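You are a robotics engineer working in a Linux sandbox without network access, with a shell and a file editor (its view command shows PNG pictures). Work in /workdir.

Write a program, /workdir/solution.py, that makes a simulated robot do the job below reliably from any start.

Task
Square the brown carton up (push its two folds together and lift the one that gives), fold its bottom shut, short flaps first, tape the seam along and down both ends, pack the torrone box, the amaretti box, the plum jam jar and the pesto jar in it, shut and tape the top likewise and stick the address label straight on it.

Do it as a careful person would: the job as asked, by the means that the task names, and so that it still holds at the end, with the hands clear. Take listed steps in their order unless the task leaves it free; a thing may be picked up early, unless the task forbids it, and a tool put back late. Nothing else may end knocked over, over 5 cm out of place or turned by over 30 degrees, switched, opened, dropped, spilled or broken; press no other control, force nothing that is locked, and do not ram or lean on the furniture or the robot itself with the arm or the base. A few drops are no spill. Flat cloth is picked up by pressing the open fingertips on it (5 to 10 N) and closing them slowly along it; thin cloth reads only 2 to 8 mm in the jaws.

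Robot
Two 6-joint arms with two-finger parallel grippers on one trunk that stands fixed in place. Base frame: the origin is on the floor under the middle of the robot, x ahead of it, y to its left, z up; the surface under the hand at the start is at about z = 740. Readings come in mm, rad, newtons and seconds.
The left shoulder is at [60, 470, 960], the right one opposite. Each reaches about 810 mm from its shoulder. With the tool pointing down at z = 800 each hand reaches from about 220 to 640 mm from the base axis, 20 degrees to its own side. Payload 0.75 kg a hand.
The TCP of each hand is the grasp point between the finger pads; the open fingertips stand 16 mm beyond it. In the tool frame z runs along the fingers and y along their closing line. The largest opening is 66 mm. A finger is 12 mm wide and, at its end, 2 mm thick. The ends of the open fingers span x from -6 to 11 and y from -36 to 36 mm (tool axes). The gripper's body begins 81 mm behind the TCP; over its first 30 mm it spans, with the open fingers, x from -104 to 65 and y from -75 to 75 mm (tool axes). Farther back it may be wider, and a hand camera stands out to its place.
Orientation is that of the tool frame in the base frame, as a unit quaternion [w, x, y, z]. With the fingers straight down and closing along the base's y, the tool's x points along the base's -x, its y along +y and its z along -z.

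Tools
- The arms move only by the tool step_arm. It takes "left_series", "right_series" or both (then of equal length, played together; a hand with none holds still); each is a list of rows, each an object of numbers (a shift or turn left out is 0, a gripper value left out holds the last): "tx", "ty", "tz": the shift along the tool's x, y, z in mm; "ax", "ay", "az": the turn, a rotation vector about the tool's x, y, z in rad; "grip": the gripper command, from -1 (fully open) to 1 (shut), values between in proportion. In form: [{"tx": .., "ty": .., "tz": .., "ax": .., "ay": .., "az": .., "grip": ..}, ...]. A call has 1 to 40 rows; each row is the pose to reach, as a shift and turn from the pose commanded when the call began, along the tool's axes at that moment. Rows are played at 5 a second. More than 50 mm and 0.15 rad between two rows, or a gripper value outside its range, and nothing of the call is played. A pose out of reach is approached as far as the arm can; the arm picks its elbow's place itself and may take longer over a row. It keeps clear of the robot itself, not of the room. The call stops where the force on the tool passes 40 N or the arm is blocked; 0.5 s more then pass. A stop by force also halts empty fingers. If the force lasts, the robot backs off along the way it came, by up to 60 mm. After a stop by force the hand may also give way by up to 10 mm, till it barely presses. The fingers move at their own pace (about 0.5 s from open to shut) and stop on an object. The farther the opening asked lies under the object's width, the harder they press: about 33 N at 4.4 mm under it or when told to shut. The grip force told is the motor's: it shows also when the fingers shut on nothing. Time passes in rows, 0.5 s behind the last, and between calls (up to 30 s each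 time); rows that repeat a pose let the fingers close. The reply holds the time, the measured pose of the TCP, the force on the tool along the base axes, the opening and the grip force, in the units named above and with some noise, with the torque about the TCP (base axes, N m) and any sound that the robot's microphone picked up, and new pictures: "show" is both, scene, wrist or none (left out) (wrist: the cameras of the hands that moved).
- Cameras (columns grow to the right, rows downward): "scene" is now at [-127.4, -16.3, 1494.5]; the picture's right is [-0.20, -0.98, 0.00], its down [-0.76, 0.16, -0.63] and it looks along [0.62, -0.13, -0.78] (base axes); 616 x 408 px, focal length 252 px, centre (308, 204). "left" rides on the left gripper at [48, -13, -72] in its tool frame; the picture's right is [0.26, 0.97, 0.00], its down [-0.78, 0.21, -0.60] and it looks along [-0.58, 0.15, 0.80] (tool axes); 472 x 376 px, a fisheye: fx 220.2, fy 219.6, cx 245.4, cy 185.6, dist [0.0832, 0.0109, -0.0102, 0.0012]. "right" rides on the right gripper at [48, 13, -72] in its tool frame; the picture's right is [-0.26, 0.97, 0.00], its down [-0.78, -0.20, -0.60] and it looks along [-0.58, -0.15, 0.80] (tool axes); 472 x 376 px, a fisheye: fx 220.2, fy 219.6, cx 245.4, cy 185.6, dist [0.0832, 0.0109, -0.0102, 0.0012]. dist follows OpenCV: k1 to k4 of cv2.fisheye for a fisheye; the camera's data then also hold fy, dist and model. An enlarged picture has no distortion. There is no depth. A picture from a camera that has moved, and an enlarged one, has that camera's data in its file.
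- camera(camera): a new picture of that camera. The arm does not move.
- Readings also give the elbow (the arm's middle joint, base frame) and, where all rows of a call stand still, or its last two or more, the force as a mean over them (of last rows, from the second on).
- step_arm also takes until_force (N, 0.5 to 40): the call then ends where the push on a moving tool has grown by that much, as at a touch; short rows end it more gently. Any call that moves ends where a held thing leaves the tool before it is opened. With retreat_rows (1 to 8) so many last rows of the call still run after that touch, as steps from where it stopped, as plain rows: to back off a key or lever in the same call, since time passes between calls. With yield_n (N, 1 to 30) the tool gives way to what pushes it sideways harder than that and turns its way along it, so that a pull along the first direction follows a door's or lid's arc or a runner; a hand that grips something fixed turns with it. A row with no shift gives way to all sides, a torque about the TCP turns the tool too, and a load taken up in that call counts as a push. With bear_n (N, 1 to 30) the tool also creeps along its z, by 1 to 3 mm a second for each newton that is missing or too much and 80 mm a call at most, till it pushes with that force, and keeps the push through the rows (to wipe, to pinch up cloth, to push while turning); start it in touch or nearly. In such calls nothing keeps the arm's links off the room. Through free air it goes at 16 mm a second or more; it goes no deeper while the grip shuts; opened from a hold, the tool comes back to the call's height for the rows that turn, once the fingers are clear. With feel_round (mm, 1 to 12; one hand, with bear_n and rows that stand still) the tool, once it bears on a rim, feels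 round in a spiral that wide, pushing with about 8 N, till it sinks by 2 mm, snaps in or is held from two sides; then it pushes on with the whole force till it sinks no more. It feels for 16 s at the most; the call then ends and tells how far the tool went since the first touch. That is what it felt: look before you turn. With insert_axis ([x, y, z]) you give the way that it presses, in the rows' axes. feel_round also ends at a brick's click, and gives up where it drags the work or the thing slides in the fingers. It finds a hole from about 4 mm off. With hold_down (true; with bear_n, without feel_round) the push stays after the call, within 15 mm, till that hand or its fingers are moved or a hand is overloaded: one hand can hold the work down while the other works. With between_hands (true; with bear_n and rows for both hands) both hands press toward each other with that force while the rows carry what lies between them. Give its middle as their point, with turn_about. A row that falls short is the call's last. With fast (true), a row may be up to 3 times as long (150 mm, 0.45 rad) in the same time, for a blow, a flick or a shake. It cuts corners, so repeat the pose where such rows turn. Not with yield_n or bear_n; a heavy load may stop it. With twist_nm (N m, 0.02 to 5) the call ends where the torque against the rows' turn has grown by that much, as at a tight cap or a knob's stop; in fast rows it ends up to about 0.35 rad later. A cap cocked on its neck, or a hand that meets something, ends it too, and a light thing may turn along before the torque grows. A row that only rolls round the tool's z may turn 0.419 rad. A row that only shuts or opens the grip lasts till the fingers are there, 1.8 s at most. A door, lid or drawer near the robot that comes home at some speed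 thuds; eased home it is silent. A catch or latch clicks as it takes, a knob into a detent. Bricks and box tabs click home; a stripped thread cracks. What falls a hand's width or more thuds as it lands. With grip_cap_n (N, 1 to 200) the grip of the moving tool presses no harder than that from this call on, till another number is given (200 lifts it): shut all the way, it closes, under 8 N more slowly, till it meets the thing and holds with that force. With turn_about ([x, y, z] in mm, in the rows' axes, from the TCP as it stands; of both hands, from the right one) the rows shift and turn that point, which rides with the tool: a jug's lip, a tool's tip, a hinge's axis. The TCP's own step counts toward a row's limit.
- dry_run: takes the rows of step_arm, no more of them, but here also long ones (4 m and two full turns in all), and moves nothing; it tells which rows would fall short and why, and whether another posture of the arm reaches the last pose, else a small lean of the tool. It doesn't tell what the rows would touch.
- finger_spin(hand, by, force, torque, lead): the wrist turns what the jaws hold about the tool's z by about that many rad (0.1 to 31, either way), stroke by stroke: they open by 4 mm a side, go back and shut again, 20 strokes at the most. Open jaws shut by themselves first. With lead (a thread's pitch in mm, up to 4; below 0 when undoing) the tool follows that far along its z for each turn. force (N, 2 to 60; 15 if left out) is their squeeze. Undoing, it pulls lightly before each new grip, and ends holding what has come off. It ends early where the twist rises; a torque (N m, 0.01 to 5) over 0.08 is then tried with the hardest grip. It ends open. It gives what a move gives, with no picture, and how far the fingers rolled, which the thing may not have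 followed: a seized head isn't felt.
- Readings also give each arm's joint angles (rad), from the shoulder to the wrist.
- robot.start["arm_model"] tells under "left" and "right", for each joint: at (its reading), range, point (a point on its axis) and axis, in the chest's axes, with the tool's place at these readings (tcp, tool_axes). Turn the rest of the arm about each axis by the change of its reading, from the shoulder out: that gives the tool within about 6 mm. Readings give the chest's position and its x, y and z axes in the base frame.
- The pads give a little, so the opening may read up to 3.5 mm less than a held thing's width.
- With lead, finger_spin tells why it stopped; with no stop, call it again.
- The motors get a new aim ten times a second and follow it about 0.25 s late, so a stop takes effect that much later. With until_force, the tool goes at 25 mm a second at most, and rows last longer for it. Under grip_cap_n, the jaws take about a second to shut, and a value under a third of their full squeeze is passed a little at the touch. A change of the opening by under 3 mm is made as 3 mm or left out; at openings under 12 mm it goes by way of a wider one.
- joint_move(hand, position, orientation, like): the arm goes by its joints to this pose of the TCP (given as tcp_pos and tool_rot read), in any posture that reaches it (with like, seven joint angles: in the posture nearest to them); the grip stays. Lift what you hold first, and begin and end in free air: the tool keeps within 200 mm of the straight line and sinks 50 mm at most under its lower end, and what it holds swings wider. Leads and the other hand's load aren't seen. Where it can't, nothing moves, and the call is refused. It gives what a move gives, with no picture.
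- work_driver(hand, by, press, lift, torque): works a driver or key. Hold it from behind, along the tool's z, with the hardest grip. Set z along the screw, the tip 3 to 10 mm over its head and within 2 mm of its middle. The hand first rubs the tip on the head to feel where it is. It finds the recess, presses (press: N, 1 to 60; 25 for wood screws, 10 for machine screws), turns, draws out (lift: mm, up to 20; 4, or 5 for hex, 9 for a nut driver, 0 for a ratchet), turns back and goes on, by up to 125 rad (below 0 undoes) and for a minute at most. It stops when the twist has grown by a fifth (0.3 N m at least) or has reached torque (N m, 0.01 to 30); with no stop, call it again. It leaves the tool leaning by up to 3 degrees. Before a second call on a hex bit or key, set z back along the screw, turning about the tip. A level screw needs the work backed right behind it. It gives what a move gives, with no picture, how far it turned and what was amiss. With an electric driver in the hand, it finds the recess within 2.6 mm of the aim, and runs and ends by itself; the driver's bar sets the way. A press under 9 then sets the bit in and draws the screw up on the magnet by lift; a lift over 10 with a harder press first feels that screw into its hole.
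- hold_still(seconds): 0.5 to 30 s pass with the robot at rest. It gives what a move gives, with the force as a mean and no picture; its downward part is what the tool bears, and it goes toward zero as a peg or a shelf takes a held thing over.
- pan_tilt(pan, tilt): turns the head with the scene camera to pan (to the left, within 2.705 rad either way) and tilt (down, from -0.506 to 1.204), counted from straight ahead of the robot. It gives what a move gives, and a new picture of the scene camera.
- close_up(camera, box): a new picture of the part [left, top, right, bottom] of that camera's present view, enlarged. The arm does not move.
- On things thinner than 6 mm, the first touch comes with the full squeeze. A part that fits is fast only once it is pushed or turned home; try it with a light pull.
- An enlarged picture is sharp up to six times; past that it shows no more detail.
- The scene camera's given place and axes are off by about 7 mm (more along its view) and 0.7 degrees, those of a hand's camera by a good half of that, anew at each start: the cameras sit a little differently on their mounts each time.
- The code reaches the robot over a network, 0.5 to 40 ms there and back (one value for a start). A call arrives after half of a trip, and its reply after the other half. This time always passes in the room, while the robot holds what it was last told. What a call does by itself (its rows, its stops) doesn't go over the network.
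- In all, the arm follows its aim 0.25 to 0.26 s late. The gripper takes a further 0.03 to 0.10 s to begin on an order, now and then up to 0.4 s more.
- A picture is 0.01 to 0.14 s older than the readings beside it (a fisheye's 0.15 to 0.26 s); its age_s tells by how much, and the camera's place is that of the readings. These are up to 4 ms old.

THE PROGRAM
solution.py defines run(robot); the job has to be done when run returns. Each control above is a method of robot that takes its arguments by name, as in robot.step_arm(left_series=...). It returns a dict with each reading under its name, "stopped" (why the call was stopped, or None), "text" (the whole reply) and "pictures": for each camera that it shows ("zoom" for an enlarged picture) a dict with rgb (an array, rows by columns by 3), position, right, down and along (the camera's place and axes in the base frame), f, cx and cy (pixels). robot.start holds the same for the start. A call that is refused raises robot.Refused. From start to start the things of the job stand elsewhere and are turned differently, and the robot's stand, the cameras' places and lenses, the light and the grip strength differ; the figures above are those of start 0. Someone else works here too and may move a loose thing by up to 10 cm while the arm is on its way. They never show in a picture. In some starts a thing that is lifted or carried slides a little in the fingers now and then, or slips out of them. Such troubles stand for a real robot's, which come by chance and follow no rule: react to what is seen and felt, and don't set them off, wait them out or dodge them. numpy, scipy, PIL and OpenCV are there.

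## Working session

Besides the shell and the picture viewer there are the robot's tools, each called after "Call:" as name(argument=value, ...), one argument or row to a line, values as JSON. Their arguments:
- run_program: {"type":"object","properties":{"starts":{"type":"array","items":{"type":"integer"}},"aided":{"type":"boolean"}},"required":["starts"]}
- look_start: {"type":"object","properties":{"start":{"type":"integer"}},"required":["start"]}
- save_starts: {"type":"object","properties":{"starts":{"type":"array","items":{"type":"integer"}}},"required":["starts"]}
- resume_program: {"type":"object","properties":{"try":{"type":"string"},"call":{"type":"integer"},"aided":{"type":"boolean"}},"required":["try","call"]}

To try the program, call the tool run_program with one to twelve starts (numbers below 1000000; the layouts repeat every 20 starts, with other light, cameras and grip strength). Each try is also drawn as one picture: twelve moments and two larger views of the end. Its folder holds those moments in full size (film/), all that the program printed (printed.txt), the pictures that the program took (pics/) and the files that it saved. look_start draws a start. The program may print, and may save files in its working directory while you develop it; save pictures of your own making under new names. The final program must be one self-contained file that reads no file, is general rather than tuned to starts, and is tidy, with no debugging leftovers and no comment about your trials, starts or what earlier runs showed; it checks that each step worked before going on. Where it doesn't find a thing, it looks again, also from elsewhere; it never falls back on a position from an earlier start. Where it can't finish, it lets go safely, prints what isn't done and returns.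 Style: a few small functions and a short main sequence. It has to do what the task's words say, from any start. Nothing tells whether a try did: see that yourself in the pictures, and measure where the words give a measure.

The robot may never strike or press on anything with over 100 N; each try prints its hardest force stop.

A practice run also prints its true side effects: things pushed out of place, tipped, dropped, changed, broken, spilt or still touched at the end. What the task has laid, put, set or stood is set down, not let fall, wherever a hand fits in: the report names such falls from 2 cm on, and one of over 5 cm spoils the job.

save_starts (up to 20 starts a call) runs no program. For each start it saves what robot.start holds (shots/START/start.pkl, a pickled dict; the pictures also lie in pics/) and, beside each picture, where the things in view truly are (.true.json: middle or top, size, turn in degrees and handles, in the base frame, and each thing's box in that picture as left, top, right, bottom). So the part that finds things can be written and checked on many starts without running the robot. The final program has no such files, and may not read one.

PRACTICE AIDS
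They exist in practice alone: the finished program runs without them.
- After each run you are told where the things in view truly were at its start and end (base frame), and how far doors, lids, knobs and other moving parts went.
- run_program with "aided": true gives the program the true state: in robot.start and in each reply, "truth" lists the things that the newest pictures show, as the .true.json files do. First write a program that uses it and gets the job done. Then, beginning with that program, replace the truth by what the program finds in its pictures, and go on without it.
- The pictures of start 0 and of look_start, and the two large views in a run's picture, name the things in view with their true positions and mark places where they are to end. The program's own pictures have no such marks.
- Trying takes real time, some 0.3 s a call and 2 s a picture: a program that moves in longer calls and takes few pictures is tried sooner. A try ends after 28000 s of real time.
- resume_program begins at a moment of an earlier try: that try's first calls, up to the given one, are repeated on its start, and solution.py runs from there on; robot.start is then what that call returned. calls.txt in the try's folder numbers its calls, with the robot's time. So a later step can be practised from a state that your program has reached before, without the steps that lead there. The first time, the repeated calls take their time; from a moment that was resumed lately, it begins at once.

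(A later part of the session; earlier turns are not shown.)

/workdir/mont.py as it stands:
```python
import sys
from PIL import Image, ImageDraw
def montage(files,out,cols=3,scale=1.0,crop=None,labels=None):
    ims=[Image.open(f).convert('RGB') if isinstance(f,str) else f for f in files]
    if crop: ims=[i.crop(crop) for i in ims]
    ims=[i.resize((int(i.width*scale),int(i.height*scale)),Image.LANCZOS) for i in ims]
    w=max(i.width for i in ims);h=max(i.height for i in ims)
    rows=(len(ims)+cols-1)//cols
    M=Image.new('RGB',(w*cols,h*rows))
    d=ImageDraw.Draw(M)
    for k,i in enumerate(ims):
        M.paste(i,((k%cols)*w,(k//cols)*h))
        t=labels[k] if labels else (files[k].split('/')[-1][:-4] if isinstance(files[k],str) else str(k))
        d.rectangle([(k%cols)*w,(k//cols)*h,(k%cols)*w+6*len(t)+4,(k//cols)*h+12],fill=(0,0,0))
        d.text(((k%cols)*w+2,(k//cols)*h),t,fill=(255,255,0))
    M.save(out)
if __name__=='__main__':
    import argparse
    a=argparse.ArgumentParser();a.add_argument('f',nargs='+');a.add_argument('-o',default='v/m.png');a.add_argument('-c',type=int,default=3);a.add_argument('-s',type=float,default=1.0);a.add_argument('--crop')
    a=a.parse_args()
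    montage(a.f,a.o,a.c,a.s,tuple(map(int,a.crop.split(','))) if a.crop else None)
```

```bash
cd /workdir && sed -n 117,229p src/p3.py; cat dev/kin.py | head -70; cat dev/ed.py; python3 dev/tapeprof.py 087
```

```text
def first_hit(eye, points, parts):
    """Share of the way from the eye to each point at which a part is first met; inf where none is."""
    hit = np.full(len(points), np.inf)
    for pose, half, sides in parts:
        faces = pose[:3, :3] / half @ prism(sides)[0].T
        slope = (points - eye) @ faces + 1e-12
        share = (1 - (eye - pose[:3, 3]) @ faces) / slope
        near, far = np.where(slope < 0, share, 0).max(1), np.where(slope > 0, share, np.inf).min(1)
        hit = np.where(near < far, np.minimum(hit, near), hit)
    return hit


def on_parts(parts, owner, local):
    poses = vec(*(part.pose for part in parts))[owner]
    return np.einsum('nij,nj->ni', poses[:, :3, :3], local) + poses[:, :3, 3]


def outline(parts, eye, step, hidden_by=()):
    """Visible points on the parts' outlines; outer marks those with none of the parts behind them."""
    found = []
    for number, (pose, half, sides) in enumerate(parts):
        normals, edges = prism(sides)
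        view = apply(inv(pose), eye)
        facing = normals @ (view / half) > 1
        for a, b, one, other in edges:
            a, b = a * half, b * half
            if facing[one] != facing[other] and (sides > 4 or norm(b - a) > 6):
                count = 1 + int(norm(b - a) / step)
                out = unit(np.cross(b - a, a - view))
                out = pose[:3, :3] @ out * np.sign(out @ a)
                found += [(number, a + (b - a) * (i + 0.5) / count, out) for i in range(count)]
    owner, local, outward = map(np.array, zip(*found))
    points = on_parts(parts, owner, local)
    hit = first_hit(eye, points + 0.3 * outward, parts)
    outer = np.isinf(hit) & np.isinf(first_hit(eye, points + 5 * outward, parts))
    seen = (hit > 1) & (first_hit(eye, points, hidden_by) > 1)
    return Edges(owner[seen], local[seen], points[seen], outward[seen], outer[seen])


def colour_steps(picture, edges, reach, style):
    """For each edge point the offset in mm and the strength of the sharpest fitting colour step within reach."""
    check(len(edges.points), 'a thing is hidden')
    quarter = np.median(norm(edges.points - picture.eye, axis=1)) / picture.data['f'] / 4
    count = 10 + int(max(6, reach / quarter))
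    offsets = np.arange(-count, count + 1) * quarter
    colours = picture.colours(edges.points[:, None] + offsets[:, None] * edges.outward[:, None])
    within, beyond = colours[:, :-20], colours[:, 20:]
    strength = np.sum((colours[:, 7:-13] - colours[:, 13:-7]) * unit(within - beyond + 1e-3), 2)
    fitting = style.inside(within) & np.where(edges.outer[:, None], style.around(beyond), style.inside(beyond))
    strength = np.where(fitting & np.isfinite(strength), strength, 0)
    return offsets[10:-10][strength.argmax(1)], strength.max(1)


def edge_planes(picture, parts, reach, style, hidden_by=()):
    """The edges found near the parts' outline, each as the normal of a plane through the camera, in its axes."""
    edges = outline(parts, picture.eye, style.step, hidden_by)
    offset, strength = colour_steps(picture, edges, reach, style)
    good = (strength > 4) & (edges.outer | (reach < style.inner_reach))
    rays = edges.points - picture.eye
    normals = edges.outward - rays * (offset / np.sum(rays ** 2, 1))[:, None]
    return edges.owner[good], edges.local[good], normals[good] @ picture.pose[:3, :3]


def plane_misses(pose, parts, owner, local, normals):
    return np.sum((on_parts(parts, owner, local) - pose[:3, 3]) @ pose[:3, :3] * normals, 1)


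def robust_solve(misses, x, prior, spread, scale):
    """A few Gauss-Newton steps in which misses beyond scale count less and less."""
    for _ in range(3):
        now = misses(x)
        slopes = vec(*(misses(x + nudge) - now for nudge in 0.01 * np.eye(len(x)))) / 0.01
        weighted = slopes / (1 + (now / scale) ** 2)
        x = x - np.linalg.solve(weighted @ slopes.T + np.diag(spread ** -2.0),
                                weighted @ now + (x - prior) / spread ** 2)
    return x


def fit(shape, x, spread, pictures, style, hidden_by, reaches=(14, 7, 3.5, 2.5)):
    """Fits shape(x) to the edges in the pictures; returns x and the share of its visible outline that is confirmed."""
    def misses(x):
        parts = shape(x)
        return np.concatenate([plane_misses(picture.pose, parts, *planes) for picture, planes in zip(pictures, found)])

    prior = x
    for reach in reaches:
        found = [edge_planes(picture, shape(x), reach, style, hidden_by) for picture in pictures]
        x = robust_solve(misses, x, prior, spread, reach / 4)
    confirmed, expected = 0, 0
    for picture in pictures:
        edges = outline(shape(x), picture.eye, style.step, hidden_by)
        offset, strength = colour_steps(picture, edges, 4, style)
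        confirmed += np.sum(edges.outer & (strength > 4) & (np.abs(offset) < 2.5))
        expected += np.sum(edges.outer & anything(picture.colours(edges.points[None])[0]))
    return x, confirmed / max(expected, 25)


def sweep(picture, shape, trials, places, style, merit=lambda x, picture: 0):
    """Tries the shape in each trial state at all these places, and returns the state in which its outline suits best."""
    options = []
    for trial in trials:
        edges = outline(shape(np.r_[places.mean(0), trial]), picture.eye, 2 * style.step)
        points, outward = edges.points[edges.outer], edges.outward[edges.outer] * style.step
        moved = points + np.c_[places - places.mean(0), np.zeros(len(places))][:, None]
        score = np.mean([style.inside(picture.colours(moved - margin * outward))
                         & style.around(picture.colours(moved + margin * outward)) for margin in (0.75, 1.75)], (0, 2))
        x = np.r_[places[score.argmax()], trial]
        options.append((score.max() + merit(x, picture), x))
    return max(options, key=lambda option: option[0])[1]


"""python3 dev/kin.py LAYOUT.. : plays the job on a purely kinematic robot, and tells clearances and failures"""
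from world import *
LINE=open('/workdir/dev/sol.py').read().split('def viewpoints')[0].count('\n')
class Fake:
    class Refused(Exception): pass
    joint=0
    def __init__(s,n):
        s.start=pickle.load(open(f'/workdir/shots/{n}/start.pkl','rb')); s.arm={h:Arm(h,s.start) for h in('left','right')}; s.t=0; s.n=0; s.near={}
    def reply(s):
        r={'stopped':None,'time':s.t}; s.n+=1
        for h,a in s.arm.items(): r.update({h+'_joint angles':np.insert(a.q,2,0),h+'_gripper_width':a.width})
        return r
    def watch(s,h):
        rig=s.rig; a=getattr(rig,h); a.q=s.arm[h].q; a.width=s.arm[h].width; P,t=a.body(a.q); o=rig.other(a); o.q=s.arm[o.name].q
        if not s.joint: s.near[h[0]+':bend']=min(s.near.get(h[0]+':bend',(1e9,0)),(abs(a.q[4])*50,next((f.lineno for f in traceback.extract_stack()[::-1] if f.filename.endswith('sol.py') and f.lineno>LINE),0)))
        for name,parts in [('trunk',[TRUNK]),('table',[TABLE_TOP]),('arm',o.parts())]+[(th.name[:6],th.solid(th.x)) for th in rig.things() if th is not rig.carton]:
            k=h[0]+':'+name; s.near[k]=min(s.near.get(k,(1e9,0)),((gaps(P,parts)-t).min(),next((f.lineno for f in traceback.extract_stack()[::-1] if f.filename.endswith('sol.py') and f.lineno>LINE),0)))
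    def step_arm(s,**k):
        R={h:k[h+'_series'] for h in s.arm if h+'_series' in k}; n=len(next(iter(R.values()))); assert n<=40 and all(len(r)==n for r in R.values())
        base={h:s.arm[h].tcp(s.arm[h].command) for h in R}; last={h:np.zeros(6) for h in R}
        for i in range(n):
            for h in R:
                a=s.arm[h]; r=R[h][i]; a.mass,a.load=getattr(s.rig,h).mass,getattr(s.rig,h).load; l=last[h]
                v=last[h]=vec(*[r.get(x,0) for x in('tx','ty','tz','ax','ay','az')]); assert norm((v-l)[:3])<=50 and norm(difference(turned(*np.degrees(v[3:])),turned(*np.degrees(l[3:])))[1])<=8.59,('row too long',v-l)
                if 'grip' in r: a.width=33*(1-r['grip']); a.width=s.grab(h) if a.width<1 else a.width; continue
                q=a.joints_for(base[h]@at(*v[:3])@turned(*np.degrees(v[3:]))@TIP,a.command); assert q is not None,'out of reach'
                a.command=q; a.q=np.clip(a.q,q-a.lead(q,1),q-a.lead(q,-1))
            if i%3==0 or i==n-1: [s.watch(h) for h in R]
        s.t+=n/5+.7; return s.reply()
    def grab(s,h):
        p=s.arm[h].pose[:3,3]
        for th in (s.rig.gun,*s.rig.goods):
            if th.x is not None and gaps(p[None],th.solid(th.x))[0]<0: return th.thickness-1
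        return 0
    def joint_move(s,hand,position,orientation,like):
        a=s.arm[hand]; a.command=vec(*like)[JOINTS]; a.q=a.command-a.lead(a.command,0); s.t+=2.5; s.joint=1; s.watch(hand); s.joint=0; return s.reply()
    def hold_still(s,seconds): s.t+=seconds; return s.reply()
def fake_find(s,t):
    if t is s.carton and t.stance=='lying': t.x[3]=33 if t.x[3]<12 else 33.5 if t.x[3]==33 else 88
    return 0
Rig.find=fake_find; Rig.look_near=lambda *a:True; sol.measure_gun=lambda rig:0
Rig.find=fake_find
for name in ('check_tape','check_label','check_packed'): setattr(sol,name,lambda *a:0)
def lenient(ok,what):
    if not any(w in what for w in('give','do not hold')): check(ok,what)
sol.check=lenient
for n in map(int,sys.argv[1:]):
    F=Fake(n); rig=F.rig=world(n,F); rig.gun_home=rig.gun.x; choose_places(rig); rig.rest(); t0=time.time(); out=[]
    for k,(name,step,*a) in enumerate(job(rig)[2:],2):
        F.near={}; t=F.t
        try: step(rig,*a)
        except (Trouble,AssertionError) as e: out.append(f'FAIL {k} {name}: {e} @'+' '.join(f'{f.name}:{f.lineno}' for f in traceback.extract_tb(e.__traceback__)[1:-1])); break
        own=a[0].name[:6] if a and isinstance(a[0],Thing) else 'tape g' if 'tape' in name else 'label' if 'label' in name else ''
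        low=' '.join(f'{c}={v:.0f}@{l}' for c,(v,l) in F.near.items() if (v<-10 and 'tape' not in name if 'table' in c else v<8) and c[2:]!=own)
        if low and k>1: out.append(f'[{k} {low}]')
        if k==5 and 'V' in os.environ: out.append(str([th.x[:3].round().astype(int).tolist() for th in (rig.gun,*rig.goods)]).replace(' ',''))
    print(n,f'sim {F.t:.0f}s {F.n} calls cpu {time.time()-t0:.0f}s',' '.join(out),flush=True)
def sub(f,a,b,n=1):
    f=f if '/' in f else f'/workdir/src/{f}.py'; s=open(f).read(); assert a in s,(f,a); assert n==0 or s.count(a)==1,('ambiguous',f,a); open(f,'w').write(s.replace(a,b))
def cut(f,a,b,new):
    """replaces from the start of a up to the start of b (None: the end)"""
    f=f if '/' in f else f'/workdir/src/{f}.py'; s=open(f).read(); i=s.index(a); j=len(s) if b is None else s.index(b,i+1); open(f,'w').write(s[:i]+new+s[j:])
_start0 433 True wall w [40 34 33 32 30 20 -0 -0] top |d| [39 27 20 19 17 14 12 15 20]
_start1 424 True wall w [33 30 30 28 27 18 -0 0] top |d| [24 34 38 41 46 50 50 47 42]
start10 452 True wall w [36 31 30 30 27 21 -0 0] top |d| [22 13 9 8 6 6 8 17 23]
start10 861 True wall w [30 24 23 21 21 20 18 15] top |d| [28 23 17 14 12 16 24 34 36]
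start13 481 True wall w [6 -0 -0 -1 -0 -0 -0 -0] top |d| [9 12 18 21 20 20 19 12 12]
_start3 467 True wall w [17 15 15 14 12 8 -0 -0] top |d| [38 48 49 45 43 45 40 36 30]
_start3 906 True wall w [22 22 21 21 20 20 22 18] top |d| [37 40 40 40 42 41 35 32 25]
_start4 487 True wall w [32 28 27 26 23 16 -0 -0] top |d| [24 12 12 12 13 18 20 14 12]
_start5 449 True wall w [0 -0 -0 -0 -0 -0 0 0] top |d| [13 13 9 12 21 1 13 13 19]
_start7 456 True wall w [44 40 42 41 40 20 0 0] top |d| [27 23 19 14 11 11 12 21 25]
```

```bash
cd /workdir && cat dev/ov.py; grep "^==\|^ \*" runs/087_start3/say.txt | tail -12; ls runs/087_start3/shots | tail -22; tail -25 runs/087_start3/printed.txt | cut -c1-300; ls runs/087_start3
```

```text
"""ov.py cols scale RUN:N[:thing].. : shots with the outline of the things as believed before the picture -> v/a.png"""
import sys; sys.path[:0]=['/workdir/dev','/workdir']
from harness import *
from mont import montage
from PIL import Image
ims=[]
for a in sys.argv[3:]:
    run,n,*w=a.split(':'); d=shot(glob.glob(f'/workdir/runs/{run if run[-1]=="/" else run+"*/"}shots/{int(n):04d}.pkl')[0]); rig=d['rig']; im=d['data']['rgb'].copy()
    for th in (rig.carton,rig.gun,rig.label,*rig.goods):
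        if th.x is not None and any(th.name.startswith(k) for k in w): overlay(d['pic'],th.visible(th.x),im=im)
    ims.append(Image.fromarray(im))
montage(ims,'/workdir/v/a.png',int(sys.argv[1]),float(sys.argv[2]),labels=sys.argv[3:])
== 14 call 638 t 847 real 846
 * 664 after 15 C [419 20 797 5] lt-66 l88 rt-66 r88 l[395 466 1027]F[-0 -0 -4] r[390 -479 1028]F[-0 -1 -0]
== 15 call 665 t 876 real 874
 * 689 after 16 C [419 20 797 5] lt-66 l88 rt-66 r88 l[395 466 1027]F[0 -1 -4] r[390 -479 1028]F[1 -1 0]
== 16 call 690 t 904 real 902
== 17 call 791 t 1068 real 1094
== 18 call 816 t 1109 real 1143
 * 906 after 19 C [407 -151 797 33] kB90 kt90 k92 fB90 ft90 lt90 rt92 r88 l[393 468 1027]F[2 0 -0] r[391 -477 1027]F[6 0 1]
== 19 call 907 t 1265 real 1324
 * 948 after 20 C [406 -148 797 34] kB90 kt90 k92 fB90 ft90 lt90 rt92 r88 l[395 466 1029]F[-2 -0 -5] r[392 -477 1027]F[6 0 3]
== 20 call 949 t 1316 real 1381
== 21 call 973 t 1336 real 1397
0845.pkl
0849.pkl
0852.pkl
0862.pkl
0863.pkl
0866.pkl
0871.pkl
0877.pkl
0878.pkl
0890.pkl
0891.pkl
0898.pkl
0899.pkl
0906.pkl
0908.pkl
0912.pkl
0923.pkl
0948.pkl
0950.pkl
0954.pkl
0957.pkl
0971.pkl
calls.txt
ck_0.pkl
ck_1.pkl
ck_10.pkl
ck_11.pkl
ck_12.pkl
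ck_13.pkl
ck_14.pkl
ck_15.pkl
ck_16.pkl
ck_17.pkl
ck_18.pkl
ck_19.pkl
ck_2.pkl
ck_20.pkl
ck_21.pkl
ck_3.pkl
ck_4.pkl
ck_5.pkl
ck_6.pkl
ck_7.pkl
ck_8.pkl
ck_9.pkl
film
film.png
log.pkl
pics
printed.txt
say.txt
shots
sol_used.py
solution.py
```

```bash
cd /workdir && python3 dev/ov.py 3 0.8 087_start3/:908:label 087_start3/:912 087_start3/:923 087_start3/:948 087_start3/:906 087_start3/:689
```

```text
(no output)
```

View /workdir/v/a.png

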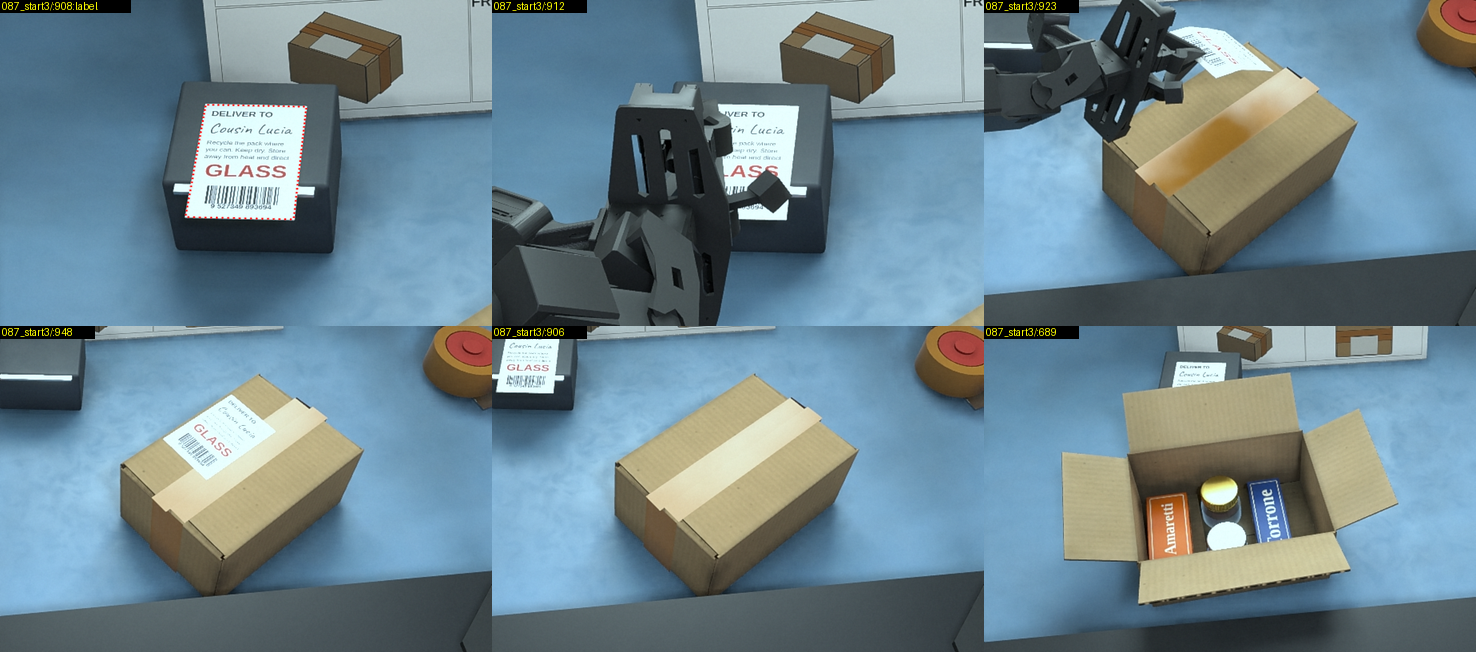

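```bash
cd /workdir && cat dev/stroke.py | cut -c1-260
```

```text
"""stroke.py RUN : believed roller places in the lid's frame after each call of the taping, and the carton's true shift"""
import sys; sys.path.insert(0,'/workdir/dev')
from harness import *
from sol import *
for run in sorted(glob.glob('/workdir/runs/'+sys.argv[1]+'*')):
    S={int(f[-8:-4]):f for f in glob.glob(run+'/shots/*.pkl')}; ns=sorted(S); out=''; on=False; c0=None; cache={}
    def nxt(n):
        m=next((k for k in ns if k>n),ns[-1])
        if m not in cache: cache[m]=load(S[m])
        return cache[m]
    for n,name,kw,d in readlog(run):
        if n<250: continue
        rig=nxt(n)['rig']
        if n in S and 'C' in nxt(n-1)['T'] and c0 is not None:
            t=true_of(rig.carton,nxt(n-1)['T']); out+=' C'+I(np.r_[apply(rz(-c0[2]),np.r_[(t-c0)[:2],0])[:2],t[2]-c0[2]])
            if not rig.right.held: print(run[-7:],out); out=''; c0=None
        if not(rig.right.held is rig.gun and rig.right.mass and rig.carton.x[4]>80): continue
        if c0 is None:
            p=nxt(n-1) if n in S else None
            if p and 'C' in p['T']: c0=true_of(rig.carton,p['T'])
            continue
        if 'right_series' in kw and len(kw['right_series'])>3:
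            a=rig.right; a.read(d); p=apply(inv(lid_of(rig.carton))@a.pose@rig.gun.in_hand,(0,0,0))
            if abs(p[1])<150 and p[2]<20: out+=f' {n}'+I(p)
```

```bash
cd /workdir && python3 dev/stroke.py 087 | cut -c1-330
```

```text
_start0  C[0 0 0] 398[3 -132 -7] C[0 0 0] 405[6 -16 13] 412[6 106 13] 413[-1 138 -4] 419[-1 124 -55] C[-1 1 0]
_start1  C[-1 -1 -0] 386[3 -150 -51] 389[-1 -132 -2] C[-1 -1 -0] 396[5 -16 11] 403[6 107 12] 404[-1 141 -6] 410[0 122 -55] C[5 -6 3]
start10  C[0 0 0] 417[2 -134 -6] C[0 0 0] 424[4 -16 13] 431[6 107 13] 432[-1 141 -6] 438[0 123 -51] C[2 -2 1]
start10  C[0 0 -0] 827[4 -133 -6] C[0 0 -0] C[0 0 -0] 833[9 -14 12] 840[12 109 13] 841[4 140 -7] C[0 0 -0] C[0 0 -0] 847[-3 125 -51] C[0 0 -0] C[0 0 -0]
start13  C[-1 1 -0] 446[3 -129 -7] C[-1 1 -0] C[-1 1 -0] 453[4 -13 11] 460[8 109 12] 461[1 142 -5] C[-1 1 -0] C[-1 1 -0] 467[0 124 -51] C[-1 1 -0] C[-1 1 -0]
_start3  C[0 0 0] 433[1 -130 -8] C[0 0 0] 440[5 -17 12] 447[8 106 12] 448[0 139 -9] 453[-0 123 -51] C[-1 1 0]
_start3  C[0 0 0] 873[4 -129 -9] 874[-0 -105 20] C[0 0 0] C[0 0 0] 879[7 -16 13] 885[10 107 13] 886[-1 138 -9] C[0 0 0] C[0 0 0] 892[-2 126 -53] C[0 0 0] C[0 0 0]
_start4  C[-1 1 -0] 455[3 -133 -7] C[-1 1 -0] 462[4 -16 11] 468[6 105 12] 469[0 140 -6] 473[0 123 -51] C[-1 1 -0]
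_start5  C[0 -0 -0] 415[0 -132 -5] C[0 -0 -0] 421[3 -14 11] 428[8 94 11] 429[0 141 -8] C[5 2 -2] 435[-2 133 -49] C[1 -7 -1] C[1 -7 -1]
_start7  C[1 -1 -0] 421[4 -132 -5] C[1 -1 -0] 428[3 -16 13] 435[6 108 13] 436[0 141 -3] 442[-1 123 -55] C[7 -4 4]
```

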